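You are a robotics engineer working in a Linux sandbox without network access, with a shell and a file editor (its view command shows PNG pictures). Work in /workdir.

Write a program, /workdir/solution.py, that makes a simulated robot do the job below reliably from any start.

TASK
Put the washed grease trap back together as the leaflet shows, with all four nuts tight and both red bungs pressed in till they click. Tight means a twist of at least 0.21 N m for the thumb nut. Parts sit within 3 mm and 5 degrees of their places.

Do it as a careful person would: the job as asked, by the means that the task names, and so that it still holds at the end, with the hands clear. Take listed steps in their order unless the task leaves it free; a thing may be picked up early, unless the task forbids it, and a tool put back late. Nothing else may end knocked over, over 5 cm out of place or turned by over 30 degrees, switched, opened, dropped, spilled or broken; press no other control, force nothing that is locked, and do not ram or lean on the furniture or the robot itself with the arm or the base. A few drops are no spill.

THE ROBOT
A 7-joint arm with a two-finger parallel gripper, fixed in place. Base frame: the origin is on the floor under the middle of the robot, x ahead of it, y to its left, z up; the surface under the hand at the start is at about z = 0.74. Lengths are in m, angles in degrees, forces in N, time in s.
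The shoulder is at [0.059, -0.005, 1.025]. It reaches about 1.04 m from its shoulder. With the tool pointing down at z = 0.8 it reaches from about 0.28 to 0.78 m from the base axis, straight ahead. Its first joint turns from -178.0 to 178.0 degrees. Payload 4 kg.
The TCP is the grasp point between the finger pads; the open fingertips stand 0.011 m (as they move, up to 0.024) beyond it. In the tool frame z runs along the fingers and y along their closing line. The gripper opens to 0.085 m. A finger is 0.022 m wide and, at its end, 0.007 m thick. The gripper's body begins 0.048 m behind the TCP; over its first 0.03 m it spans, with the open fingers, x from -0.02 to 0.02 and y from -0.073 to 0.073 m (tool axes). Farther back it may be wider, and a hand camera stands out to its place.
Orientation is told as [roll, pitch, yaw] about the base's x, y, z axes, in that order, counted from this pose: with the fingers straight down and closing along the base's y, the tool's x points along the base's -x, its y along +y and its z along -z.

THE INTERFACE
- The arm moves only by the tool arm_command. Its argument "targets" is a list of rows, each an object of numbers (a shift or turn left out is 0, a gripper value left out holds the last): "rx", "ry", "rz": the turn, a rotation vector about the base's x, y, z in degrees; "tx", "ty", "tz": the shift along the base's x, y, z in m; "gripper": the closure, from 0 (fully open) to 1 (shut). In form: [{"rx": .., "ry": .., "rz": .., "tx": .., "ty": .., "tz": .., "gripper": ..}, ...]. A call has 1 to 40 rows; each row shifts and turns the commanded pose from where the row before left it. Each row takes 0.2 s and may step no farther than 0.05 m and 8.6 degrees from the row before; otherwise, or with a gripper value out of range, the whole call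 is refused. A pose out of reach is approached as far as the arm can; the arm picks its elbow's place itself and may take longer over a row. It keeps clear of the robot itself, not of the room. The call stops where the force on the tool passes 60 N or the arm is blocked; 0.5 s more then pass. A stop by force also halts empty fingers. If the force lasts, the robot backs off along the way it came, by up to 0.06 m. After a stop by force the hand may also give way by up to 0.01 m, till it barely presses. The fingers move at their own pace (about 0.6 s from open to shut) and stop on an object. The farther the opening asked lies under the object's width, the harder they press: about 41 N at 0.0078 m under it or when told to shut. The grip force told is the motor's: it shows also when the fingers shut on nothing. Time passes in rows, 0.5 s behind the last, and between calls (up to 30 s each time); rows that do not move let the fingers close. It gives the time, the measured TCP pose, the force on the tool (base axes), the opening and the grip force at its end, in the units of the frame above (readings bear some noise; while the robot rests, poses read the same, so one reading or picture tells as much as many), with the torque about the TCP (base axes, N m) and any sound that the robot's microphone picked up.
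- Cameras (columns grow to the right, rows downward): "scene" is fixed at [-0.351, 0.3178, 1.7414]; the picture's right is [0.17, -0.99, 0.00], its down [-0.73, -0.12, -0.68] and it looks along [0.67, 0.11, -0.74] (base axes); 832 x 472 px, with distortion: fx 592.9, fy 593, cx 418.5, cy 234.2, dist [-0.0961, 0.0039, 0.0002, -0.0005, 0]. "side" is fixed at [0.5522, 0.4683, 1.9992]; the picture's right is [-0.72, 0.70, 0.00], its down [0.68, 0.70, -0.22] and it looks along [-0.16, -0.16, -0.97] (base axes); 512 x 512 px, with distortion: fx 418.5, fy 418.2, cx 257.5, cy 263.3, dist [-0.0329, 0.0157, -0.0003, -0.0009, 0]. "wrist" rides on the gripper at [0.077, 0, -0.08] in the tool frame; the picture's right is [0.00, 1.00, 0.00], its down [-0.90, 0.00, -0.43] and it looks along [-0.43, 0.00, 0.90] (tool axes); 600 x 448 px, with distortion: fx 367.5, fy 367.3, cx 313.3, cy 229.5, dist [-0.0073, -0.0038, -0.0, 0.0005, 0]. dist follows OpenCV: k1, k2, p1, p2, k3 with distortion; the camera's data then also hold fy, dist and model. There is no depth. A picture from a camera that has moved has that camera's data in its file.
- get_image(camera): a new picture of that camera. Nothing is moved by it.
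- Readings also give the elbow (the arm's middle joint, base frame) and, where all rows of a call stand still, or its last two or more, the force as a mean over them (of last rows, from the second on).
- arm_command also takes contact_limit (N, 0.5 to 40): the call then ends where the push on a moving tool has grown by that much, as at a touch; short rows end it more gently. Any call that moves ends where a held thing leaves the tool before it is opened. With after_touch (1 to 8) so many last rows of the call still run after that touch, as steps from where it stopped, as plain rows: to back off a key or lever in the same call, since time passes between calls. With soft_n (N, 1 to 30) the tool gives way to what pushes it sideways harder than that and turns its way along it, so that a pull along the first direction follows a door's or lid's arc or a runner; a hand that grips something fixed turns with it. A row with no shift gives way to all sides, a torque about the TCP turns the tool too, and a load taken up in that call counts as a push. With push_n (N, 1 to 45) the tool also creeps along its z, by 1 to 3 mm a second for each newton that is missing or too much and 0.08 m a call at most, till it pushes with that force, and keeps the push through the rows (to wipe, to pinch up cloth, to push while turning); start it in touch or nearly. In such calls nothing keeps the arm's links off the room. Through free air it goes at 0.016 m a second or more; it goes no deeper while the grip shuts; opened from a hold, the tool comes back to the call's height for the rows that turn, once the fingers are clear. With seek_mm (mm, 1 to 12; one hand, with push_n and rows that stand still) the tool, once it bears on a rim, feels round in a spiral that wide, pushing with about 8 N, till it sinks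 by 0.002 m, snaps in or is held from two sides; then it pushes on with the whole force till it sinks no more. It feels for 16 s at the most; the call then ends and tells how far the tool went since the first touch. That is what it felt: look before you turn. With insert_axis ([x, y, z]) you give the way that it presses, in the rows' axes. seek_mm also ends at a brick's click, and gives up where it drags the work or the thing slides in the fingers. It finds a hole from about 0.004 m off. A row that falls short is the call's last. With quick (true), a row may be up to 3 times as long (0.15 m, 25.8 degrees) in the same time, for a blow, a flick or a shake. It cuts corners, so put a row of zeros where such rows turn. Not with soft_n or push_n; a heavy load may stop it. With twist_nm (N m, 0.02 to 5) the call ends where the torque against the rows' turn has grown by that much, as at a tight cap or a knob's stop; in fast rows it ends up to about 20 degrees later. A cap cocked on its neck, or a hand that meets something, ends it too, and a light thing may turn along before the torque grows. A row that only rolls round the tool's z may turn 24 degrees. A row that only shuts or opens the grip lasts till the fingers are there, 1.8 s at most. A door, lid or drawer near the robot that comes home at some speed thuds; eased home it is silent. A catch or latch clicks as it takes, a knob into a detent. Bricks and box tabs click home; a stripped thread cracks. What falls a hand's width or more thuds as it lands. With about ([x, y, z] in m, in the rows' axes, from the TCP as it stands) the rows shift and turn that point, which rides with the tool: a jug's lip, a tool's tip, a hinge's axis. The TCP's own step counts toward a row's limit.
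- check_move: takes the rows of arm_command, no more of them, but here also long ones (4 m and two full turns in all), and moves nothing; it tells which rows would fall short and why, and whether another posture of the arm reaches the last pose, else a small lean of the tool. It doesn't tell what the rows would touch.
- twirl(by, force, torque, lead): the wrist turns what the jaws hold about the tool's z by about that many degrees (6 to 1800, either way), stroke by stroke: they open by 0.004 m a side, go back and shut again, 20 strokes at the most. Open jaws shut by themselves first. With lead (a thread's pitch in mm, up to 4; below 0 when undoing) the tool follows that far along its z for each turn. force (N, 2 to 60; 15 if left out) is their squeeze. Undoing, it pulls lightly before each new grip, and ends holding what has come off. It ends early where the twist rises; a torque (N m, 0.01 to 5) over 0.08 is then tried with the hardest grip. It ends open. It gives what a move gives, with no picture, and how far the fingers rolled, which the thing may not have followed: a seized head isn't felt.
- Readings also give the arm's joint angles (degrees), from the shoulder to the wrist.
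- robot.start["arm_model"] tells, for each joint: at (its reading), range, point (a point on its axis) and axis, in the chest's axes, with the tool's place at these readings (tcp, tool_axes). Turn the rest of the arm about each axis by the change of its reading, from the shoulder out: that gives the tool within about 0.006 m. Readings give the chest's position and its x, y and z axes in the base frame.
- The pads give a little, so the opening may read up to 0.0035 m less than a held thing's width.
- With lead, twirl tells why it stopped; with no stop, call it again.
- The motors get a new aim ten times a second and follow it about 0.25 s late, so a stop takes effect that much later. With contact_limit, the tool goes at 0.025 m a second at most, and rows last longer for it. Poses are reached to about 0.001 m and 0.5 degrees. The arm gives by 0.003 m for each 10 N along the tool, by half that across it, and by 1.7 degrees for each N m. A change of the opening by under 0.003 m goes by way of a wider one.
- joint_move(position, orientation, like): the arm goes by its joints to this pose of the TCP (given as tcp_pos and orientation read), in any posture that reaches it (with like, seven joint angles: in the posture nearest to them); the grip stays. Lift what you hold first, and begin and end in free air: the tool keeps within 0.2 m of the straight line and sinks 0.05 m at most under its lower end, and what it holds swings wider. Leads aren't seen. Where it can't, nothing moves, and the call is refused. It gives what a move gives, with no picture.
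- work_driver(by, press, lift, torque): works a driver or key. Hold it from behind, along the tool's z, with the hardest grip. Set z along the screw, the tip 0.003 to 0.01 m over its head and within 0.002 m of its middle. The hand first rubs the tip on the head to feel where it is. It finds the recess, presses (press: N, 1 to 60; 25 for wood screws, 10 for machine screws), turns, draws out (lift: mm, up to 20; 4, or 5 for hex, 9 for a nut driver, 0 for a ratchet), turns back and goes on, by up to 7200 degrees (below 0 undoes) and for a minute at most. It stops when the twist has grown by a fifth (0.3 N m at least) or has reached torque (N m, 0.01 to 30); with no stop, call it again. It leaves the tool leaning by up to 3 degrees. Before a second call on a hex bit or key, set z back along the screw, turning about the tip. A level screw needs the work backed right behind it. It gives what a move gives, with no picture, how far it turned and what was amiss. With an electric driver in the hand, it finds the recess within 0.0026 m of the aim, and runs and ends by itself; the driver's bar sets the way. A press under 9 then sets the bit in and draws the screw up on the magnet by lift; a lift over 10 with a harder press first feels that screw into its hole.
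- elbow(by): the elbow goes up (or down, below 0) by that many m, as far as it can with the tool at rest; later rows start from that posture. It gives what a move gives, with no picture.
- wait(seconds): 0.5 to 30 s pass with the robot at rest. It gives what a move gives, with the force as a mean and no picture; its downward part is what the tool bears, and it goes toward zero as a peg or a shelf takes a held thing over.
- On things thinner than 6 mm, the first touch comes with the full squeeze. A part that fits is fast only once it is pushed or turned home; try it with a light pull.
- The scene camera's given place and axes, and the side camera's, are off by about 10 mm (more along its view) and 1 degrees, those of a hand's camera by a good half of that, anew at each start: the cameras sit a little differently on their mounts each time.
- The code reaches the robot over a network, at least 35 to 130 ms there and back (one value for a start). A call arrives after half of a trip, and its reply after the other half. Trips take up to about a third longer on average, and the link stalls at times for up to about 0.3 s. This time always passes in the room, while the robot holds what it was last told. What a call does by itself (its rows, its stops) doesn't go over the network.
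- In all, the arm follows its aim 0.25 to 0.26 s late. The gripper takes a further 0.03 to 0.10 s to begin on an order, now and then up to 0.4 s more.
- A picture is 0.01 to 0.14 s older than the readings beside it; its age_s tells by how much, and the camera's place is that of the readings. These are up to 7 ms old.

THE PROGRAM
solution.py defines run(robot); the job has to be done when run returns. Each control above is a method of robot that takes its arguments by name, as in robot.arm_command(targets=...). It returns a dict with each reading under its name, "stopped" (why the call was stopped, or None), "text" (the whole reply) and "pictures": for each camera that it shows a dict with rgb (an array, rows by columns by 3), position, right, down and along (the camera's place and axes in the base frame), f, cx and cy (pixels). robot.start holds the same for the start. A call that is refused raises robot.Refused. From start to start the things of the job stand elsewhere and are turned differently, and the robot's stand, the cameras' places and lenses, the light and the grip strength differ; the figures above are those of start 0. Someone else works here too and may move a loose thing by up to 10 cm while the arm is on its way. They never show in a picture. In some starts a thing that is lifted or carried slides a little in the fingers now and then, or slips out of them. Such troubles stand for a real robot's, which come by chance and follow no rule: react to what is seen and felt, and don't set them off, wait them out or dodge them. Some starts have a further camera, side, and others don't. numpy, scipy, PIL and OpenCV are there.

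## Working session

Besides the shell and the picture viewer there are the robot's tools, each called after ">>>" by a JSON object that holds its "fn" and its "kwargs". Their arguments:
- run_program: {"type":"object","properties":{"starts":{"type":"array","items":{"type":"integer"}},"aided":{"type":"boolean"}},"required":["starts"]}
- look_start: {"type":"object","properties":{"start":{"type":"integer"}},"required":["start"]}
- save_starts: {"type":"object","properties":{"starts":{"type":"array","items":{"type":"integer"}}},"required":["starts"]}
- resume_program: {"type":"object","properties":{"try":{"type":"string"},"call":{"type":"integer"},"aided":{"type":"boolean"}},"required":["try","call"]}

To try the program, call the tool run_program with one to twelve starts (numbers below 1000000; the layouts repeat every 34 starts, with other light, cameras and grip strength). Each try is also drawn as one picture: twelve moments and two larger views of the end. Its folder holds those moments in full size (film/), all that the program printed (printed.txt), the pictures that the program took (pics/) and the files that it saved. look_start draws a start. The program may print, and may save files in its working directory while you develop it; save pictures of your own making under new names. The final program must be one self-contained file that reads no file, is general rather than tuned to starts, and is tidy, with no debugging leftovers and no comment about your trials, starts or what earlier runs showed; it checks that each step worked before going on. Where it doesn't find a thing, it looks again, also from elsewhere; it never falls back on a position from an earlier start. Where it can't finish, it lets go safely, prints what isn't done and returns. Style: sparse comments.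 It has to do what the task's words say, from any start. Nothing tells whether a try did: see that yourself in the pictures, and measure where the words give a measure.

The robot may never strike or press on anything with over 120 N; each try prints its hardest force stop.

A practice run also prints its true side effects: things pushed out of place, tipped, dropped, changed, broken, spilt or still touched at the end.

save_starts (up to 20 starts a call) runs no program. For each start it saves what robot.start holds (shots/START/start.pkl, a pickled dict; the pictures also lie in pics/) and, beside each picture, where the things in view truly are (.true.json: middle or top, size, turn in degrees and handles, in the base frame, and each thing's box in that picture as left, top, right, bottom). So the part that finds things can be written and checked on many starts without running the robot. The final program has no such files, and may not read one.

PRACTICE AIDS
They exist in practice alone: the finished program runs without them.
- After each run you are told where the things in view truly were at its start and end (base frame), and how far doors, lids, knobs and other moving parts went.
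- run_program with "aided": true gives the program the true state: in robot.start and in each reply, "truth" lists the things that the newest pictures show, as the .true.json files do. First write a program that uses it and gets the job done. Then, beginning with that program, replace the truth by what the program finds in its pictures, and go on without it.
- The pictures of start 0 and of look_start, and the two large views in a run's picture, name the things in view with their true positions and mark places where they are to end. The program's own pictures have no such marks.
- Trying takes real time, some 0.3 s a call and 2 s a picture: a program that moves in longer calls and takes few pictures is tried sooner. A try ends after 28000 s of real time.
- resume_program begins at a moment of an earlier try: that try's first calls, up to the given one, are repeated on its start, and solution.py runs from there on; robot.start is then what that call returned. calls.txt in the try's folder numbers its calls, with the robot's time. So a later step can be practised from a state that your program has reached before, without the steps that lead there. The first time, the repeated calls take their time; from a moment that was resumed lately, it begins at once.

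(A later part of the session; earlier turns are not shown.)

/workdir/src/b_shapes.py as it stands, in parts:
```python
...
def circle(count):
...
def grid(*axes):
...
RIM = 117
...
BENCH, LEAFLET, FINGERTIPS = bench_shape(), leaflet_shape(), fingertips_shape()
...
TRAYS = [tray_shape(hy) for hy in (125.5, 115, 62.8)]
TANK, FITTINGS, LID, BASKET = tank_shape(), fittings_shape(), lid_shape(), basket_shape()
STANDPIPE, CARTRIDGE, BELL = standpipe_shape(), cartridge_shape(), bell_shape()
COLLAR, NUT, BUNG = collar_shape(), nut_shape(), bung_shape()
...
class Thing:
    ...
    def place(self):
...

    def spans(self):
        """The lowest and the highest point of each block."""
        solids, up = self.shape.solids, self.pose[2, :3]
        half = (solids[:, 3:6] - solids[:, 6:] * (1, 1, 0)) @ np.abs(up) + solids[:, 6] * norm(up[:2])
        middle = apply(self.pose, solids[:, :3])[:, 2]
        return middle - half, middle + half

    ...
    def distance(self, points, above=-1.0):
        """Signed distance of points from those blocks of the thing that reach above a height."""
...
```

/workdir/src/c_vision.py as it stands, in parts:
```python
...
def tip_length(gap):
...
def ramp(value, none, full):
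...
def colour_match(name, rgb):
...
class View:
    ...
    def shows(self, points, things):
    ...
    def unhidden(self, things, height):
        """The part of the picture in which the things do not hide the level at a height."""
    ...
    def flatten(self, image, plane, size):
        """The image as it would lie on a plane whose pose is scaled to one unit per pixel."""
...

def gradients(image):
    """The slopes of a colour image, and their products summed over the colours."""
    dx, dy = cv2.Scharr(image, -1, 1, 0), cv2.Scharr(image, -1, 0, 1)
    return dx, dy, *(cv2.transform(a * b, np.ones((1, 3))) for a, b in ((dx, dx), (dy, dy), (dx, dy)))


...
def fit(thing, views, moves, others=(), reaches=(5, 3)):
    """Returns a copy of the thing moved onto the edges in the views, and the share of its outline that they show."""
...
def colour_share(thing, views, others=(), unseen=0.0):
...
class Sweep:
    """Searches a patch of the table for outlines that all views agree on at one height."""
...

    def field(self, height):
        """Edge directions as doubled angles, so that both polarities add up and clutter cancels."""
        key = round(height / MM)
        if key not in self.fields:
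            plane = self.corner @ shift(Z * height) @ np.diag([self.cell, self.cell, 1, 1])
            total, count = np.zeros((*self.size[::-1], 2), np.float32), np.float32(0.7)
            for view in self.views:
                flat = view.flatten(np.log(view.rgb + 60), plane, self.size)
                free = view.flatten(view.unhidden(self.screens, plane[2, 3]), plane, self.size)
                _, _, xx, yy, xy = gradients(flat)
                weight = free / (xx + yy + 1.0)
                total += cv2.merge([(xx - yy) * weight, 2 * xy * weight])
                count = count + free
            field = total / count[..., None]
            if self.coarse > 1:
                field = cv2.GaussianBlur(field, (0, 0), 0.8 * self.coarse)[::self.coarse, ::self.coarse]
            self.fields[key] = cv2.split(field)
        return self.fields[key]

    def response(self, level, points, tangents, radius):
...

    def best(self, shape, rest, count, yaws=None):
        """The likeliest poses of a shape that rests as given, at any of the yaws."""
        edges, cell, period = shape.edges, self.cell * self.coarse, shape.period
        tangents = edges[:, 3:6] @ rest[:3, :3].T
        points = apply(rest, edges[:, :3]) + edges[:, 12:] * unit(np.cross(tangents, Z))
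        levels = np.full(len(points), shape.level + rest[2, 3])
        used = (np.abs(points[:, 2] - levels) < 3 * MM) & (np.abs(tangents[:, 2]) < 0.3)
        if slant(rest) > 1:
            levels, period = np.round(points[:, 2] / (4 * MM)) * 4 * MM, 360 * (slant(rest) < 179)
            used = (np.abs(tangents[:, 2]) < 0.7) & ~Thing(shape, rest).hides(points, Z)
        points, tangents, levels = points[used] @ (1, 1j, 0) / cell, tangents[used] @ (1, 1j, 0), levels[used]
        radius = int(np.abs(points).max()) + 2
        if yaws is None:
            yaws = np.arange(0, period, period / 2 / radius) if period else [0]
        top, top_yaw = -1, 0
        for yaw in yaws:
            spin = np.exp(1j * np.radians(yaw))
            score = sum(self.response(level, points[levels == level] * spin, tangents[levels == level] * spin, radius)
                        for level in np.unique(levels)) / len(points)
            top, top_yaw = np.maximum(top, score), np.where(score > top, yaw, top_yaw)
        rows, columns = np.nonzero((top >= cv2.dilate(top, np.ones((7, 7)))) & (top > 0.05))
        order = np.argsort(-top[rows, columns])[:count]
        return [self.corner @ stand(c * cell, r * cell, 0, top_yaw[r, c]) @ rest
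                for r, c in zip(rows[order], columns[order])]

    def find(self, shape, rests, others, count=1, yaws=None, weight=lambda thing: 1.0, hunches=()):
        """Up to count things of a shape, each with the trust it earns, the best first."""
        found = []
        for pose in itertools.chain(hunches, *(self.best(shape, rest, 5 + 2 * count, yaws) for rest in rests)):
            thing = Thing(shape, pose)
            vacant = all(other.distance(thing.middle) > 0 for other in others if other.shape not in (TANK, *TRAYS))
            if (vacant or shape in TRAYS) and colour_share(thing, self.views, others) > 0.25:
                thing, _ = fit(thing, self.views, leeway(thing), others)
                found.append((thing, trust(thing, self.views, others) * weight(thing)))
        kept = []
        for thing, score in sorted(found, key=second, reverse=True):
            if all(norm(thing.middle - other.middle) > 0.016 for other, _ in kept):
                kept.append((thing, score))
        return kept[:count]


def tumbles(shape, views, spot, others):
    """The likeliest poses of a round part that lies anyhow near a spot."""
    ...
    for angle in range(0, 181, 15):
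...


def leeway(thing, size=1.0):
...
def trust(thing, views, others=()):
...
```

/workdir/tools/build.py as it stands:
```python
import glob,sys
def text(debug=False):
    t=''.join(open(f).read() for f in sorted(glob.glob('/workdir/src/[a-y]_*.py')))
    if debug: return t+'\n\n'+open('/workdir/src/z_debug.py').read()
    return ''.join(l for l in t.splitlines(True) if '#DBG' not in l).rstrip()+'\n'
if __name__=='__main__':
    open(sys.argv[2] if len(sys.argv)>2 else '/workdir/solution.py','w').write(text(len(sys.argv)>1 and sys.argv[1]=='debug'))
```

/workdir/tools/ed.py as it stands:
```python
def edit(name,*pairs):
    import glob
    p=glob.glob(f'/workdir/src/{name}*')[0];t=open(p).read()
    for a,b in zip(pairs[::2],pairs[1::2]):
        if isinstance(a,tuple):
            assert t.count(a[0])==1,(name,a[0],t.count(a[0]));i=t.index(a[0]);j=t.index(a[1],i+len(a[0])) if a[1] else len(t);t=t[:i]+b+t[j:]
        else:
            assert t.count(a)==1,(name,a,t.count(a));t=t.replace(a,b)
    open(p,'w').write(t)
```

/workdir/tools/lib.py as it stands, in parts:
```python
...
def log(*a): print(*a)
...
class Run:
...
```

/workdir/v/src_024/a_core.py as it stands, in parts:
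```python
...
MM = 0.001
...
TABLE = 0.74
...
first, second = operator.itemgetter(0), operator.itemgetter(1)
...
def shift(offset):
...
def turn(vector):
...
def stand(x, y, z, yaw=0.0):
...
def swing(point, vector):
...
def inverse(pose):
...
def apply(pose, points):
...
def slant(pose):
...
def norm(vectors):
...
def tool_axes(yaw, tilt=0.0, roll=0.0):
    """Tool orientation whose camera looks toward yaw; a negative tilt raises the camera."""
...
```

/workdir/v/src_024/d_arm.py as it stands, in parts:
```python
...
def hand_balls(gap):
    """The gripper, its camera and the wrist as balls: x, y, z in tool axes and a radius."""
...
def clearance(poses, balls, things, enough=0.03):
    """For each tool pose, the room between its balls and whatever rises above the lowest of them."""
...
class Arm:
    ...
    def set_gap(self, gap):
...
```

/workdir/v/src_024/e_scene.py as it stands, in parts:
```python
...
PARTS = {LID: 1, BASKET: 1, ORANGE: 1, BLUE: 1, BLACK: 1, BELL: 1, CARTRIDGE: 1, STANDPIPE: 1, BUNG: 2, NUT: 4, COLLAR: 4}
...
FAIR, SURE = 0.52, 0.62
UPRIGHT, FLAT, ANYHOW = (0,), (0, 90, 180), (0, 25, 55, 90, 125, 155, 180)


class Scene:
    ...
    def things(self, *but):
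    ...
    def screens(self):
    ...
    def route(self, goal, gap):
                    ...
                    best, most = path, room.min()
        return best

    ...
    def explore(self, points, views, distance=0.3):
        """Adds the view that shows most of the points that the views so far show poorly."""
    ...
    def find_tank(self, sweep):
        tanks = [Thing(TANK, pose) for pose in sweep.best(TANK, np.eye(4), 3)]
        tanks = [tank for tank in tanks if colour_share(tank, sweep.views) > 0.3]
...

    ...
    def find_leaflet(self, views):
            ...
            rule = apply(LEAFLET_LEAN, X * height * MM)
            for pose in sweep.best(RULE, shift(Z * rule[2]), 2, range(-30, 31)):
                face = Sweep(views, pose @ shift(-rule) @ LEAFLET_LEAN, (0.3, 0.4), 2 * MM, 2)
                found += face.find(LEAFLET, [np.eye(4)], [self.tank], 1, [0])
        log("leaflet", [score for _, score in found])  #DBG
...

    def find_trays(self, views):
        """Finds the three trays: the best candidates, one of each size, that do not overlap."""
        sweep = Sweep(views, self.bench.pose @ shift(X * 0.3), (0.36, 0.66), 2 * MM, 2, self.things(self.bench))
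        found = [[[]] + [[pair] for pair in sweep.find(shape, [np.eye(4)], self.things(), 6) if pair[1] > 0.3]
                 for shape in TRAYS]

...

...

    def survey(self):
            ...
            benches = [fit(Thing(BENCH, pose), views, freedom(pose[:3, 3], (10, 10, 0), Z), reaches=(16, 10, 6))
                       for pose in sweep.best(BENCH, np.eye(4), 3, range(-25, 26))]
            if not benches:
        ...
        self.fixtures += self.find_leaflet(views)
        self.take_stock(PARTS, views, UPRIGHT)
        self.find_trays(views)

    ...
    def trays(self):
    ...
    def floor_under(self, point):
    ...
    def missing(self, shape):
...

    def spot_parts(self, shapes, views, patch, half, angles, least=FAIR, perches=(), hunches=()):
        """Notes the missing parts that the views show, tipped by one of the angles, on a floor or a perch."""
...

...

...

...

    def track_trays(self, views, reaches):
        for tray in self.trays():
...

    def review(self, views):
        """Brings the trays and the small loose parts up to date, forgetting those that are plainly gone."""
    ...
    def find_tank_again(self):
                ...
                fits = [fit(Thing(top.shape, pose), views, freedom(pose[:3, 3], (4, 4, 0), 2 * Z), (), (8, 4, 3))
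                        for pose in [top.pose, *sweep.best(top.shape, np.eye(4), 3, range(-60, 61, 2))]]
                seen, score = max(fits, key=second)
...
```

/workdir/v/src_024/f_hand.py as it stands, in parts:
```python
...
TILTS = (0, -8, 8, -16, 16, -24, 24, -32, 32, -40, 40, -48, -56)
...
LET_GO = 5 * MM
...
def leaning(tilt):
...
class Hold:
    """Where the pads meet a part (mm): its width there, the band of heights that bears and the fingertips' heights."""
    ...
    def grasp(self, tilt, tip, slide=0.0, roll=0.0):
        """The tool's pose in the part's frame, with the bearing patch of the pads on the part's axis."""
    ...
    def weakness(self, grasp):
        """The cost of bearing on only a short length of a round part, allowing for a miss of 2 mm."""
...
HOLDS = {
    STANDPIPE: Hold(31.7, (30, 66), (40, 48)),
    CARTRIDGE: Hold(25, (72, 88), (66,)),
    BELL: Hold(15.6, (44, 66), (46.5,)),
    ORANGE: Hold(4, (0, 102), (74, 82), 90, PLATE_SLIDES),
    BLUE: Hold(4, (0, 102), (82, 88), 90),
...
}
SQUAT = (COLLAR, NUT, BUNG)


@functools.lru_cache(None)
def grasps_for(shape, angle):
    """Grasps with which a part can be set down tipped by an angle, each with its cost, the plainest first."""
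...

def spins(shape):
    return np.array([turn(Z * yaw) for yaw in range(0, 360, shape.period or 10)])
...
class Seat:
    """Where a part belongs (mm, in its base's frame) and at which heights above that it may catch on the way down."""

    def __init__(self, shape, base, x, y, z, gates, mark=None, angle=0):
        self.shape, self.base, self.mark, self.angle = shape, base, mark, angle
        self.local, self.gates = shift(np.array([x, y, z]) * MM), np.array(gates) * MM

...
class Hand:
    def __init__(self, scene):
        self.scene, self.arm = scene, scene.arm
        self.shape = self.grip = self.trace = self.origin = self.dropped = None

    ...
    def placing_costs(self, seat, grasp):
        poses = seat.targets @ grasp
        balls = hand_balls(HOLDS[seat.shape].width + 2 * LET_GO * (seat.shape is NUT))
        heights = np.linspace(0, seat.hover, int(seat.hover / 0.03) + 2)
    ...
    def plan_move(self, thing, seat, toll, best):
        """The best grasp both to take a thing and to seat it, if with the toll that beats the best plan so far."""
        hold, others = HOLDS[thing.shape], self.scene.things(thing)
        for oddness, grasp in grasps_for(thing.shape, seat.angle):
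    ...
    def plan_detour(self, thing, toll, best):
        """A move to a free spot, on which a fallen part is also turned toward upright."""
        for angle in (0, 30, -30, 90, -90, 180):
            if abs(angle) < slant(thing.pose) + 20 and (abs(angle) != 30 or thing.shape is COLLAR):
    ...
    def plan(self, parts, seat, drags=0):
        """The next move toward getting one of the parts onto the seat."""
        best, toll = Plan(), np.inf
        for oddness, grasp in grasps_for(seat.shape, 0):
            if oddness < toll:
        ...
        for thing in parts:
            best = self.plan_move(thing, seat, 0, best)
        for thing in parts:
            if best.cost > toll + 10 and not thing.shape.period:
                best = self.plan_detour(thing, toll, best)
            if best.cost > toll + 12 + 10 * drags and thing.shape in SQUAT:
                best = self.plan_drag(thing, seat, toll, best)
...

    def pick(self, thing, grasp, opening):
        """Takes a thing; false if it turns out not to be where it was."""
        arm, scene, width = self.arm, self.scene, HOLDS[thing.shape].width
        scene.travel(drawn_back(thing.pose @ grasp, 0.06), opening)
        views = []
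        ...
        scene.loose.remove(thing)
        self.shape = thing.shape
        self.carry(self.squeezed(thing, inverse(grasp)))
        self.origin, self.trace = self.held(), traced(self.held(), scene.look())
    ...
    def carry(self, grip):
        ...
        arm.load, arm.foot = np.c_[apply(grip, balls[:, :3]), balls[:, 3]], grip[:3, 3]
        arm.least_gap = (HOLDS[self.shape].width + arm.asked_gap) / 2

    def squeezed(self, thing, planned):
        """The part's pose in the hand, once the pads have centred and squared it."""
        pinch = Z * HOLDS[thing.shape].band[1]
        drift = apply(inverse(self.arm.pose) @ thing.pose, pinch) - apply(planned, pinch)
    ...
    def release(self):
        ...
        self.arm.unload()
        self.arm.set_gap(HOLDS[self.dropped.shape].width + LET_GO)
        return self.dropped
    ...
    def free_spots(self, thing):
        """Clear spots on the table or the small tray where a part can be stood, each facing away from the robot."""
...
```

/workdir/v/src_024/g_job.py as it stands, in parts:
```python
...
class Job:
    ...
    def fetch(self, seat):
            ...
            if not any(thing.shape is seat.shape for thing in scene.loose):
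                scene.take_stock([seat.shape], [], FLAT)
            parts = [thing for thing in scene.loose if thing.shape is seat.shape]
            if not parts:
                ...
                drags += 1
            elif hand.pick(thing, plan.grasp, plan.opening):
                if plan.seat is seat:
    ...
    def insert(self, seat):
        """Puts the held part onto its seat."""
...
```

View /workdir/v/a.png

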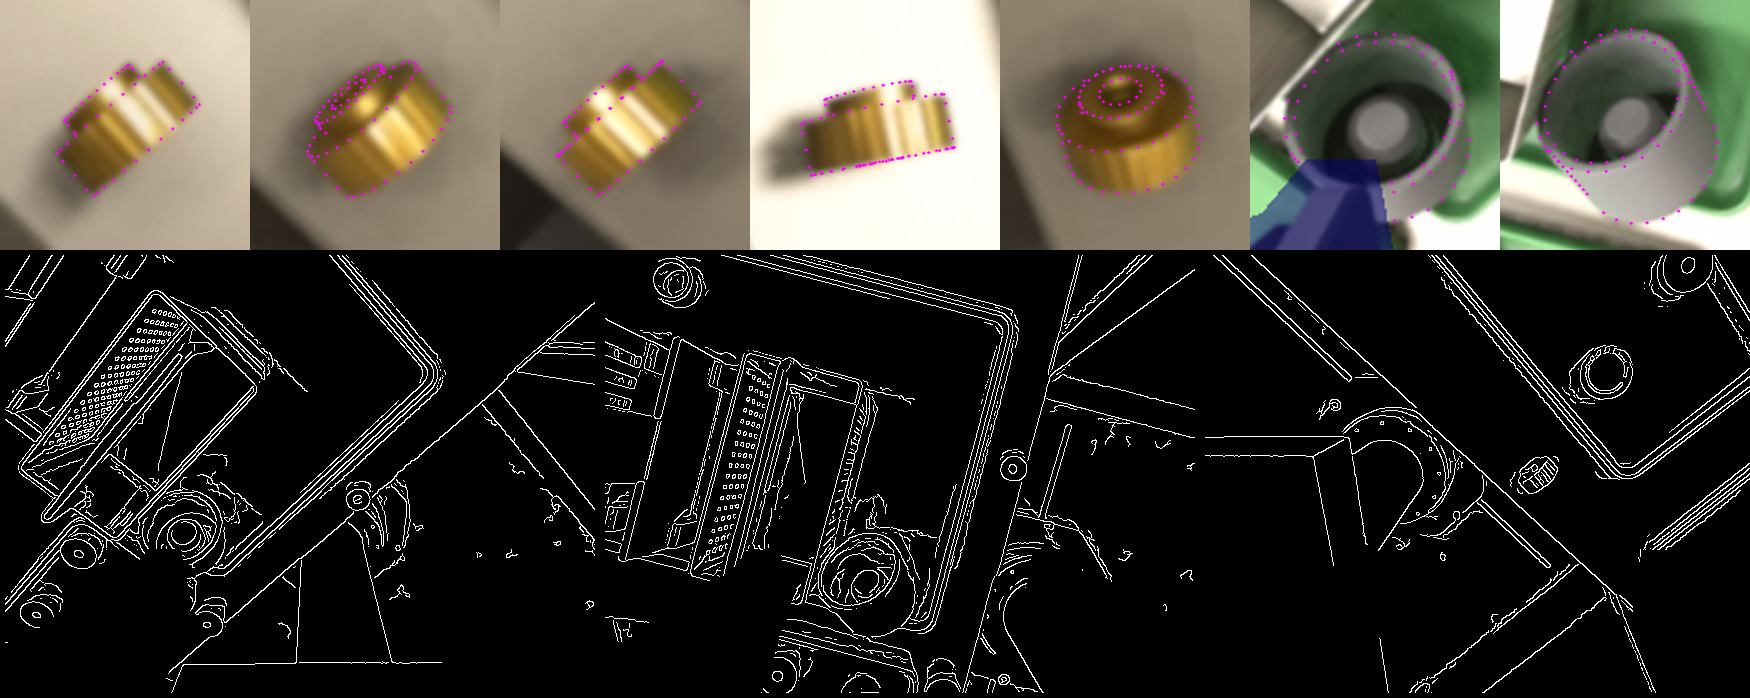

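```bash
cd /workdir; python3 - <<'E'
import sys;sys.path.insert(0,'tools')
from ed import edit
edit('c_',('    def field(self, height):','            total, count = np.zeros'),'''    def plane(self, height):
        return self.corner @ shift(Z * height) @ np.diag([self.cell, self.cell, 1, 1])

    def strays(self, shape, height):
        """Spots where the views show edges on a shape's colour that no screen accounts for, each with its weight."""
        plane, total, count = self.plane(height), np.zeros(self.size[::-1], np.float32), 0.7
        width = int(shape.extent / self.cell / 2) * 2 + 3
        for view in self.views:
            free = view.unhidden(self.screens, plane[2, 3])
            tint = colour_match(shape.colour, view.rgb.reshape(-1, 3) / view.camera.white).reshape(free.shape)
            fresh = cv2.erode(free, np.ones((9, 9))) * cv2.dilate(np.uint8(tint > 0.6), np.ones((3, 3)))
            for layer in view.edges[::2]:
                marks = view.flatten(cv2.dilate(layer * fresh, np.ones((3, 3))), plane, self.size)
                total += cv2.dilate(marks, np.ones((width, width))) / 6
            count = count + cv2.dilate(view.flatten(free, plane, self.size), np.ones((width, width)))
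        weight = cv2.blur(total / count, (width, width))
        return [(apply(plane, (column, row, 0)), weight[row, column]) for row, column in peaks(weight, 2 * width + 1)]

    def field(self, height):
        """Edge directions as doubled angles, so that both polarities add up and clutter cancels."""
        key = round(height / MM)
        if key not in self.fields:
            plane = self.plane(height)
''',
('    def best(self, shape, rest, count, yaws=None):','    def find(self'),'''    def best(self, shape, lift, count, yaws=None):
        """The likeliest poses of a shape that stands so high over the patch, at any of the yaws."""
        edges, cell, period = shape.edges, self.cell * self.coarse, shape.period
        edges = edges[(np.abs(edges[:, 2] - shape.level) < 3 * MM) & (np.abs(edges[:, 5]) < 0.3)]
        points, tangents = edges[:, :2] @ (1, 1j) / cell, edges[:, 3:5] @ (1, 1j)
        radius = int(np.abs(points).max()) + 2
        if yaws is None:
            yaws = np.arange(0, period, period / 2 / radius) if period else [0]
        top, top_yaw = -1, 0
        for yaw in yaws:
            spin = np.exp(1j * np.radians(yaw))
            score = self.response(shape.level + lift, points * spin, tangents * spin, radius) / len(points)
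            top, top_yaw = np.maximum(top, score), np.where(score > top, yaw, top_yaw)
        return [self.corner @ stand(column * cell, row * cell, lift, top_yaw[row, column])
                for row, column in peaks(top, 7)[:count]]

''',
('    def find(self','def tumbles'),'''    def find(self, shape, lifts, others, count=1, yaws=None):
        poses = [pose for lift in lifts for pose in self.best(shape, lift, 5 + 2 * count, yaws)]
        return sift(shape, poses, self.views, others)[:count]


def peaks(score, apart):
    rows, columns = np.nonzero((score >= cv2.dilate(score, np.ones((apart, apart)))) & (score > 0.05))
    return np.c_[rows, columns][np.argsort(-score[rows, columns])]


def sift(shape, poses, views, others, weight=lambda thing: 1.0):
    """The distinct things that rough poses settle on, each with the trust it earns, the best first."""
    found, kept = [], []
    for thing in (Thing(shape, pose) for pose in poses):
        vacant = all(other.distance(thing.middle) > 0 for other in others if other.shape not in (TANK, *TRAYS))
        if (vacant or shape in TRAYS) and colour_share(thing, views, others) > 0.25:
            for reaches in ((10, 6, 4), (5, 3)) if 5 < slant(thing.pose) < 175 and not shape.period else [(5, 3)]:
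                thing, _ = fit(thing, views, leeway(thing), others, reaches)
            found.append((thing, trust(thing, views, others) * weight(thing)))
    for thing, score in sorted(found, key=second, reverse=True):
        if all(norm(thing.middle - other.middle) > 0.016 for other, _ in kept):
            kept.append((thing, score))
    return kept


''')
E
sed -i 's/sweep.best(TANK, np.eye(4), 3)/sweep.best(TANK, 0, 3)/; s/sweep.best(RULE, shift(Z \* rule\[2\]), 2/sweep.best(RULE, rule[2], 2/; s/face.find(LEAFLET, \[np.eye(4)\]/face.find(LEAFLET, [0]/; s/sweep.find(shape, \[np.eye(4)\]/sweep.find(shape, [0]/; s/sweep.best(BENCH, np.eye(4), 3/sweep.best(BENCH, 0, 3/; s/sweep.best(top.shape, np.eye(4), 3/sweep.best(top.shape, 0, 3/' src/e_scene.py; grep -n "np.eye(4)" src/e_scene.py
cat > /tmp/d2.py <<'E'
import sys;sys.path.insert(0,'/workdir/tools')
from lib import *
def test(n,sh,p,ids,rm=False):
    R=Run(n);T=R.things(max(ids[0],12));V=[R.view(i) for i in ids];bench=next(t for t in T if t.shape is BENCH)
    for p in ([t for t in T if t.shape is sh] if rm else [p]):
        t0=time.time();sw=Sweep(V,bench.pose@shift(X*.32),(.32,.6),3*MM,screens=[t for t in T if t is not p])
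        if rm: p=p.place[:2]
        S=sw.strays(sh,8*MM)
        print(n,sh.name,len(V),' '.join('%s%.2f'%('*%.0fmm:'%(norm(q[:2]-p)/MM) if norm(q[:2]-p)<.05 else '',w) for q,w in S[:6]),'%.1fs'%(time.time()-t0))
test('024_start70',NUT,(.325,.207),(107,108));test('024_start70',NUT,(.325,.207),range(113,119))
test('024_start72',BELL,(.393,.152),(28,29));test('024_start72',BELL,(.393,.152),range(28,40))
for n in ('024_start70','024_start72','024_start81'):
    for sh in (COLLAR,BUNG,STANDPIPE,BELL): test(n,sh,None,range(0,11),True)
E
python3 /tmp/d2.py
```

```text
164:            camera.offset = np.eye(4)
024_start70 nut 2 *6mm:0.74 0.12 0.12 0.12 0.12 0.12 0.1s
024_start70 nut 6 0.20 0.20 0.20 0.20 0.20 0.20 0.3s
024_start72 bell 2 *10mm:0.74 *6mm:0.74 *5mm:0.74 *9mm:0.74 *3mm:0.74 *8mm:0.74 0.1s
024_start72 bell 12 0.83 0.74 0.68 0.61 0.50 0.48 0.8s
024_start70 collar 11 *1mm:0.85 0.45 0.45 0.45 0.45 0.45 0.6s
024_start70 collar 11 *2mm:0.88 0.85 0.45 0.45 0.45 0.45 0.2s
024_start70 collar 11 *1mm:0.91 0.85 0.45 0.45 0.45 0.45 0.3s
024_start70 collar 11 0.85 *3mm:0.83 0.45 0.45 0.45 0.45 0.3s
024_start70 bung 11 *8mm:0.76 0.6s
024_start70 bung 11 *3mm:0.73 0.3s
024_start70 standpipe 11 *15mm:0.83 0.79 0.57 0.57 0.55 0.42 0.7s
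024_start70 bell 11 *4mm:0.79 0.79 0.63 0.62 0.60 0.42 0.6s
024_start72 collar 11 *2mm:0.77 0.54 0.52 0.52 0.41 0.41 0.6s
024_start72 collar 11 *3mm:0.87 0.54 0.52 0.52 0.41 0.41 0.3s
024_start72 collar 11 *14mm:0.74 0.54 0.52 0.52 0.41 0.41 0.3s
024_start72 collar 11 *1mm:0.92 0.54 0.52 0.52 0.41 0.41 0.3s
024_start72 bung 11 *6mm:0.76 0.7s
024_start72 bung 11 *6mm:0.82 0.3s
024_start72 standpipe 11 *13mm:0.86 0.73 0.62 0.62 0.62 0.62 0.7s
024_start72 bell 11 *16mm:0.83 0.78 0.62 0.62 0.62 0.62 0.6s
024_start81 collar 11 0.87 *5mm:0.83 0.81 0.72 0.67 0.59 0.8s
024_start81 collar 11 0.87 0.81 *4mm:0.74 0.72 0.67 0.59 0.3s
024_start81 collar 11 *1mm:0.90 0.87 0.81 0.72 0.67 0.59 0.3s
024_start81 collar 11 0.87 0.81 *3mm:0.75 0.72 0.67 0.59 0.3s
024_start81 bung 11 *15mm:0.84 *18mm:0.84 0.84 0.75 0.67 0.43 0.7s
024_start81 bung 11 0.84 *10mm:0.77 0.75 0.67 0.43 0.3s
024_start81 standpipe 11 *18mm:0.84 0.81 0.79 0.71 0.65 0.55 0.8s
024_start81 bell 11 0.92 0.81 *23mm:0.77 0.71 0.57 0.56 0.8s
```

```bash
cd /workdir; python3 - <<'E'
import sys;sys.path.insert(0,'tools')
from ed import edit
edit('c_',('            for layer in view.edges[::2]:','        weight = cv2.blur'),'''            marks = [view.flatten(widened(layer * fresh, 3), plane, self.size) for layer in view.edges[::2]]
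            share = np.mean([widened(mark, width) for mark in marks], axis=0)
            total, count = total + share, count + np.maximum(share, view.flatten(free, plane, self.size))
''','''cv2.dilate(np.uint8(tint > 0.6), np.ones((3, 3)))''','widened(np.uint8(tint > 0.6), 3)',
'''self.plane(height), np.zeros(self.size[::-1], np.float32), 0.7''','self.plane(height), 0.0, 0.7',
'''cv2.dilate(score, np.ones((apart, apart)))''','widened(score, apart)',
'''def gradients(''','''def widened(image, width):
    return cv2.dilate(image, np.ones((width, width)))


def gradients(''')
edit('e_','''UPRIGHT, FLAT, ANYHOW = (0,), (0, 90, 180), (0, 25, 55, 90, 125, 155, 180)
''','''REVERSIBLE = (STANDPIPE, COLLAR)
''','''        self.take_stock(PARTS, views, UPRIGHT)
''','''        self.take_stock(views)
''',('    def spot_parts(','    def track_trays'),'''    def table_cells(self):
        cells = apply(self.bench.pose, grid(np.arange(0.01, 0.62, 0.03), np.arange(-0.57, 0.58, 0.03), [0.012]))
        cells = cells[norm(cells - self.arm.shoulder) < 0.98]
        for thing in self.things(*self.trays()):
            cells = cells[thing.distance(cells) > 0.008]
        return cells

    def sweep(self, big, views, patch, half):
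        return Sweep(views, patch, half, 2 * MM, 2) if big else Sweep(views, patch, half, screens=self.screens())

    def spot_parts(self, shapes, views, patch, half, least):
        """Notes the missing parts that the views show standing upright."""
        for big in (True, False):
            sweep = self.sweep(big, views, patch, half)
            for shape in (shape for shape in shapes if bool(shape.period) == big and self.missing(shape)):
                lifts = np.array((16, 10) if shape is LID else (4,) if big else (0, 4)) * MM
                for thing, score in sweep.find(shape, lifts, self.things(), self.missing(shape)):
                    log("spot", shape.name, thing.middle, slant(thing.pose), score, thing)  #DBG
                    if score > least:
                        self.loose.append(thing)

    def take_stock(self, views):
        """Looks over the whole table, into ever more corners, until no part is missing."""
        cells = self.table_cells()
        for _ in range(12):
            self.spot_parts(PARTS, views, self.bench.pose @ shift(X * 0.32), (0.38, 0.66), FAIR)
            if not any(map(self.missing, PARTS)):
                return
            self.explore(cells, views)

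    def likeliest(self, shape, poses, views, perches):
        """The best supported part among rough poses, favouring those that rest on a floor or a perch."""
        def footing(thing):
            floors = [perch[2] for perch in perches if norm(perch - thing.place) < 0.01]
            gap = np.abs(np.subtract([self.floor_under(thing.middle), *floors], thing.bottom)).min()
            return 1.0 if shape.period else 0.75 + 0.25 * ramp(gap, 3.5 * MM, 1.3 * MM)

        thing, score = (sift(shape, poses, views, self.things(), footing) + [(None, 0.0)])[0]
        if thing and shape in REVERSIBLE and slant(thing.pose) > 90:
            thing.reverse()
        log("likeliest", shape.name, len(views), score, *((thing.middle, slant(thing.pose), thing) if thing else ()))  #DBG
        return thing, score

    def examine(self, shape, spot, views, hunches, perches):
        """The round part that lies anyhow near a spot, as seen closely and from more sides while in doubt."""
        spot = np.r_[spot[:2], self.floor_under(spot)]
        points = spot + (circle(6) + Z) * shape.extent / 2
        views = [view for view in views if norm(view.pose[:3, 3] - spot) < 0.36
                 and view.shows(points, self.screens()).mean() > 0.8][-3:]
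        for count, least in enumerate((SURE, FAIR, 0.45)):
            for _ in range(max(2 - len(views), min(count, 1))):
                self.explore(points, views, 0.2 + shape.extent / 2)
            if len(views) < 2:
                break
            poses = [*hunches, *tumbles(shape, views, spot, self.things())]
            thing, score = self.likeliest(shape, poses, views, perches)
            if score > least:
                return thing
            if score < 0.3:
                break
            hunches = [thing.pose]
        return None

    def suspects(self, shape, views, patch, half):
        """Spots on the table or the fitted lid where something unknown lies, the plainest first."""
        sweep, spots = Sweep(views, patch, half, 3 * MM, screens=self.things()), []
        for height in (0, RIM * MM)[:1 + (self.top().shape is LID)]:
            spots += [(spot, weight) for spot, weight in sweep.strays(shape, height + 9 * MM)
                      if weight > 0.45 and spot[2] - self.floor_under(spot) < 0.02
                      and self.bench.distance(np.r_[spot[:2], TABLE - 0.02]) < 0]
        return [spot for spot, _ in sorted(spots, key=second, reverse=True)]

    def search(self, shape, cells, rounds, hunches=(), perches=()):
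        """Looks over the cells from ever new sides; true once one more part of the shape is found."""
        local = apply(inverse(self.bench.pose), cells) * (1, 1, 0)
        patch, half = self.bench.pose @ shift((local.min(0) + local.max(0)) / 2), np.ptp(local, axis=0) / 2 + 0.2
        lifts = {0, *(height for _, height in self.floors()), *(perch[2] - TABLE for perch in perches)}
        views, tried = [], []
        for count in range(rounds):
            for _ in range(2):
                self.explore(cells, views, 0.25 + shape.extent / 2)
            self.review(views)
            self.spot_parts([other for other in PARTS if other is not shape], views, patch, half, SURE)
            sweep = self.sweep(shape.period, views, patch, half - 0.15 + shape.extent)
            poses = itertools.chain(hunches, *(sweep.best(shape, lift, 7) for lift in lifts))
            thing, score = self.likeliest(shape, poses, views, perches)
            if shape.period and score > (FAIR if count else SURE):
                self.loose.append(thing)
                return True
            spots = [] if shape.period else [(spot, []) for spot in self.suspects(shape, views, patch, half)]
            if not shape.period and score > 0.4:
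                spots.insert(0, (thing.middle, [thing.pose]))
            for spot, poses in spots:
                if len(tried) < 3 * (count + 1) and all(norm(spot - old) > shape.extent / 2 + 0.01 for old in tried):
                    tried.append(spot)
                    log("examine", spot)  #DBG
                    thing = self.examine(shape, spot, views, poses, perches)
                    if thing:
                        self.loose.append(thing)
                        return True
        return False

    def find_again(self, thing, perches=()):
        """Forgets where a part was and looks for it near by."""
        log("find again", thing.shape.name)  #DBG
        self.loose = [other for other in self.loose if other is not thing]
        cells = thing.middle + np.vstack([circle(3) * 0.01, circle(8) * 0.04, circle(8) * 0.1, circle(8) * 0.15])
        cells[:, 2] = [self.floor_under(cell + Z) + 0.015 for cell in cells]
        self.search(thing.shape, cells, 3, [thing.pose], perches)

''')
edit('b_','''    def spans(self):''','''    def reverse(self):
        self.pose = self.pose @ swing(Z * self.shape.height / 2, X * 180)

    def spans(self):''')
edit('f_',('@functools.lru_cache(None)\ndef grasps_for','def spins'),'''FALLEN_HOLDS = {**HOLDS, BELL: Hold(54.6, (4, 44), ()), CARTRIDGE: Hold(23.6, (40, 70), ())}
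SELF_RIGHTING = {COLLAR: 35, NUT: 30, BUNG: 22, BELL: 18}
FALLEN = 20


@functools.lru_cache(None)
def grasps_for(shape, angle):
    """Grasps for an upright part, or to set a fallen one down tipped by an angle; each with its cost, in order."""
    if angle is None:
        hold = HOLDS[shape]
        grasps = [(leaning(tilt) + 0.2 * abs(roll) + (0.6 * abs(slide) + tip - hold.tips[0]) / MM,
                   hold.grasp(tilt, tip, slide, roll))
                  for tilt, tip, slide, roll in grid(TILTS, hold.tips, hold.slides, hold.rolls)]
    else:
        hold = FALLEN_HOLDS[shape]
        axis, tip = shift(Z * hold.band.mean()) @ turn(-Y * angle), tip_length(hold.width)
        grasps = [(leaning(tilt) + 0.6 * abs(x) + 0.3 * (12 - depth),
                   axis @ tool_axes(0, tilt) @ shift((x * MM, 0, depth * MM - tip)))
                  for tilt, x, depth in grid(TILTS, (0, -4, 4, -8, 8), (1, 3, 5, 8, 12))]
        room = clearance([grasp for _, grasp in grasps], hand_balls(hold.width + 4 * MM), [Thing(shape, np.eye(4))])
        grasps = itertools.compress(grasps, room > 0)
    grasps = [(cost + (0 if shape.period else hold.weakness(grasp)), grasp) for cost, grasp in grasps]
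    return sorted((pair for pair in grasps if np.isfinite(pair[0])), key=first)


''','''SQUAT = (COLLAR, NUT, BUNG)


''','''SQUAT = (COLLAR, NUT, BUNG)
''','''gates, mark=None, angle=0):
        self.shape, self.base, self.mark, self.angle = shape, base, mark, angle
''','''gates, mark=None, angle=None):
        self.shape, self.base, self.mark, self.angle = shape, base, mark, angle
        self.hold = (HOLDS if angle is None else FALLEN_HOLDS)[shape]
''','''        self.shape = self.grip = self.trace''','''        self.shape = self.hold = self.grip = self.trace''',
'hand_balls(HOLDS[seat.shape].width + 2','hand_balls(seat.hold.width + 2',
'hold, others = HOLDS[thing.shape], self.scene.things(thing)','hold, others = seat.hold, self.scene.things(thing)',
('        for angle in (0, 30, -30, 90, -90, 180):','        return best'),'''        angles = [None]
        if slant(thing.pose) > FALLEN:
            angles = {0, SELF_RIGHTING.get(thing.shape, 0), 90, 132 if thing.shape is BELL else 180}
            angles = sorted({side * angle for angle in angles for side in (1, -1) if angle < slant(thing.pose) + 30}, key=abs)
        for angle, spot in itertools.product(angles, self.free_spots(thing)):
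            seat = Seat(thing.shape, spot, 0, 0, 0, [20], angle=angle)
            best = self.plan_move(thing, seat, toll + 10 + 0.7 * abs(angle or 0), best)
''','grasps_for(seat.shape, 0)','grasps_for(seat.shape, None)',
'''            best = self.plan_move(thing, seat, 0, best)
        for thing in parts:
            if best.cost > toll + 10 and not thing.shape.period:
                best = self.plan_detour(thing, toll, best)
''','''            if slant(thing.pose) < FALLEN or thing.shape.period:
                best = self.plan_move(thing, seat, 0, best)
        for thing in parts:
            if best.cost > toll + 10 and not thing.shape.period:
                best = self.plan_detour(thing, toll, best)
            if best.cost > toll + 10 and thing.shape in REVERSIBLE and slant(thing.pose) > 60:
                thing.reverse()
                best, before = self.plan_detour(thing, toll, best), best
                if best is before:
                    thing.reverse()
''','''    def pick(self, thing, grasp, opening):
        """Takes a thing; false if it turns out not to be where it was."""
        arm, scene, width = self.arm, self.scene, HOLDS[thing.shape].width
''','''    def pick(self, thing, hold, grasp, opening):
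        """Takes a thing; false if it turns out not to be where it was."""
        arm, scene, width = self.arm, self.scene, hold.width
''','''        self.shape = thing.shape
''','''        self.shape, self.hold = thing.shape, hold
''','(HOLDS[self.shape].width + arm.asked_gap)','(self.hold.width + arm.asked_gap)','pinch = Z * HOLDS[thing.shape].band[1]','pinch = Z * self.hold.band[1]',
'set_gap(HOLDS[self.dropped.shape].width + LET_GO)','set_gap(self.hold.width + LET_GO)')
edit('g_','''                scene.take_stock([seat.shape], [], FLAT)
''','''                scene.search(seat.shape, scene.table_cells(), 6)
''','hand.pick(thing, plan.grasp, plan.opening)','hand.pick(thing, plan.seat.hold, plan.grasp, plan.opening)')
E
python3 tools/lint.py | head -40; cat tools/offsurvey.py; cat tools/offplan.py
```

```text
shadow hy .Shape.frame
shadow hy .Shape.block
shadow hy .tray_shape
shadow marks .Sweep.strays
undefined self .Scene.top
unused def run
unused run
lines 2215 long [1081, 1092, 1305, 1470, 1605, 1678, 1688, 1699, 1945, 1955, 1981, 1985]
import sys;sys.path.insert(0,'/workdir/tools')
import lib
from lib import *
from tab import things
class R: pass
W={}
for s in [int(a) for a in sys.argv[1:]] or STARTS:
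    views,cam,_=load(f'011_start{s}')
    r=R();r.start=pickle.load(open(f'shots/{s}/start.pkl','rb'));j=Job(r);sc=j.scene;j.arm.camera=cam
    out=[];lib.log=lambda *a:out.append(a)
    sc.overview=lambda b:views[:6];sc.circle_tank=lambda:views[6:]
    def ex(*a,**k): raise StopIteration
    sc.explore=ex;ts=sc.take_stock
    def t2(*a):
        try: ts(*a)
        except StopIteration: pass
    sc.take_stock=t2
    t0=time.time();sc.survey()
    TT=[true_thing(t) for t in things(s)]
    bad=[(t.shape.name,t.place.round(2)) for t in sc.loose if t.shape is not BUNG and min([norm(t.place-u.place) for u in TT if u.shape is t.shape]+[9])>.006]
    print(s,'t%.0f'%(time.time()-t0),'missing',[p.name for p in PARTS if sc.missing(p)],'odd',bad,'minscore %.2f'%min(a[3] for a in out if a[0]=='spot' and a[3]>SURE),'trays',[(a[1],round(float(a[3]),2)) for a in out if a[0]=='tray'],'leaf %.2f'%max([a[1] for a in out if a[0]=='leaflet'][0]),flush=True)
    W[s]=[(t.shape.name,TRAYS.index(t.shape) if t.shape in TRAYS else 0,t.pose) for t in sc.things()]
    cv2.imwrite(f'v/s{s}.png',np.hstack([draw(views[i],sc.things()) for i in (0,2,4)]))
    pickle.dump(W[s],open(f'v/w{s}.pkl','wb'))
import sys;sys.path.insert(0,'/workdir/tools')
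import lib,os
from lib import *
out=[];lib.log=lambda *a:out.append(a);lib.trace=lambda *a:None
PL=[];lib.describe=lambda p,seat:PL.append((p,'%.0f'%p.cost+('D' if p.drag is not None else '(%d)'%round(np.degrees(np.arcsin(-(p.thing.pose@p.grasp)[2,0])))+('' if p.seat is seat else 'V%d'%p.seat.angle))))
class Fake:
    def __init__(s,st):
        s.start=pickle.load(open(f'shots/{st}/start.pkl','rb'));s.pose=toolpose(s.start['tcp_pos'],s.start['orientation']);s.gap=.085;s.j7=s.start['joint angles'][6];s.ext=[0,0,180,0]
    def arm_command(s,targets,**k):
        a=s.job.arm
        for r in targets:
            s.pose=shift([r.get(c,0) for c in('tx','ty','tz')])@swing(s.pose[:3,3],[r.get(c,0) for c in('rx','ry','rz')])@s.pose
            if 'gripper' in r: s.gap=max(.085*(1-r['gripper']),s.width)
            st,b,ro=a.posture(s.pose);s.j7+=wrap(ro-s.j7);s.ext=[max(s.ext[0],st*1000),max(s.ext[1],b),min(s.ext[2],b),max(s.ext[3],abs(s.j7))]
        return s.wait()
    Refused=KeyError
    def wait(s,**k):
        return {'tcp_pos':s.pose[:3,3],'orientation':Rotation.from_matrix((s.pose@FINGERS_DOWN)[:3,:3]).as_euler('xyz',degrees=True),'finger_gap':s.gap,'wrist_force':[0,0,0],'torque':[0,0,0],'grip_force':0,'stopped':None,'text':'','joint angles':[0]*6+[s.j7]}
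def world(s):
    r=Fake(s);j=r.job=Job(r);sc=j.scene;T=undump(pickle.load(open(f'v/w{s}.pkl','rb')));r.width=0
    sc.tank=T[0];sc.bench=T[1];sc.fixtures=[t for t in T[1:] if t.shape not in PARTS];sc.loose=[t for t in T if t.shape in PARTS]
    for t in sc.loose:
        if t.shape is not LID: t.pose[2,3]=sc.floor_under(t.middle)
    j.arm.follow([raised(j.arm.aim,1.15-j.arm.aim[2,3])]);sc.look=lambda:None;j.arm.facing=heading(sc.bench.pose[:,0]);h=j.hand
    sc.refine=lambda t,v:t;sc.track_tank=lambda *a:True;sc.track_trays=lambda *a:0;lib.traced=lambda *a:lib.NUT;h.check_grip=lambda:None;h.aim_at_mark=lambda *a:np.eye(4)
    def again(t):
        if t not in sc.loose:
            if slant(t.pose)<40: t.pose=shift(t.middle)
            t.pose=raised(t.pose,sc.floor_under(t.middle+.012*Z)-t.bottom);sc.loose.append(t)
        else: t.pose=shift(PL[-1][0].drag)@t.pose
    sc.find_again=again
    return r,j
HAVE=sorted(int(f[3:-4]) for f in glob.glob('v/w[0-9]*.pkl'))
if __name__=='__main__':
  for s in [int(a) for a in sys.argv[1:]] or HAVE:
    r,j=world(s);sc=j.scene;h=j.hand
    o=f'{s}:';t0=time.time()
    for seat in leaflet_steps(sc.tank):
        if not any(t.shape is seat.shape for t in sc.loose): o+=' none';continue
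        r.width=HOLDS[seat.shape].width;PL.clear();err=''
        try:
            j.fetch(seat);goal=h.bring(seat);h.lower(goal,seat,HOME);h.release();h.back_off(max(.07,seat.hover))
        except Failed as e:
            err='!'+str(e)[:16].upper()
            if h.shape: h.release()
            else: sc.loose.remove([t for t in sc.loose if t.shape is seat.shape][0])
        o+=' '+seat.shape.name[:3]+'>'.join(x for _,x in PL).replace('(0)','')+err
        sc.mounted.append(Thing(seat.shape,seat.pose))
    print(o,'t%.0f'%(time.time()-t0),np.round(r.ext).astype(int),flush=True)
def why(pose,balls,things,lim=.003):
    pts=apply(pose,balls[:,:3]);o=[]
    for t in things:
        d=t.distance(pts,(pts[:,2]-balls[:,3]).min())-balls[:,3]
        if d.min()<lim:o.append((t.shape.name,float(round(d.min()*1000,1)),np.round(balls[d.argmin()]*1000)))
    return o
```

```bash
cd /workdir; cat > /tmp/d3.py <<'E'
import sys;sys.path.insert(0,'/workdir/tools')
import lib
from lib import *
for n in sys.argv[1:]:
    R=Run(n);i=next(i for i,m in enumerate(R.M) if any(t[0]=='tray' for t in m['things']));T=R.things(i);V=[R.view(k) for k in range(i)]
    sc=Scene(None);sc.tank=T[0];sc.bench=T[1];sc.fixtures=[t for t in T[1:] if t.shape in (BENCH,LEAFLET)];sc.loose=[t for t in T if t.shape in PARTS]
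    out=[];lib.log=lambda *a:out.append(a)
    if len(sys.argv)==2:
        sweep = Sweep(V, sc.bench.pose @ shift(X * 0.3), (0.36, 0.66), 2 * MM, 2, sc.things(sc.bench))
        for k,s in enumerate(TRAYS): print(k,[(t.place[:2].round(2).tolist(),round(float(x),2)) for t,x in sweep.find(s,[0],sc.things(),6)])
    t0=time.time();sc.find_trays(V)
    g=lambda s:next(t for t in sc.loose if t.shape is s).place
    print(n,[(a[1],round(float(a[3]),2)) for a in out],'basket',apply(inverse(sc.trays()[0].pose),g(BASKET))[:2],'lid',apply(inverse(sc.trays()[1].pose),g(LID))[:2],'%.0fs'%(time.time()-t0))
E
python3 /tmp/d3.py 024_start81; python3 tools/show.py 3 024_81:0r,1r,2r,3r,4r,5r
```

```text
0 [([0.65, 0.13], 0.77), ([0.63, 0.11], 0.68), ([0.59, 0.07], 0.43), ([0.3, 0.24], 0.43), ([0.69, 0.17], 0.42), ([0.65, 0.07], 0.39)]
1 [([0.65, 0.13], 0.64), ([0.62, 0.11], 0.58), ([0.31, 0.25], 0.46), ([0.65, 0.06], 0.44), ([0.3, 0.68], 0.31), ([0.39, 0.32], 0.3)]
2 [([0.23, 0.69], 0.81), ([0.35, 0.28], 0.78), ([0.69, 0.09], 0.66), ([0.61, 0.17], 0.66), ([0.46, 0.18], 0.52), ([0.48, 0.15], 0.52)]
024_start81 [(0, 0.77), (1, 0.46), (2, 0.81)] basket [-0.045  0.034] lid [ 0.288 -0.288] 5s
```

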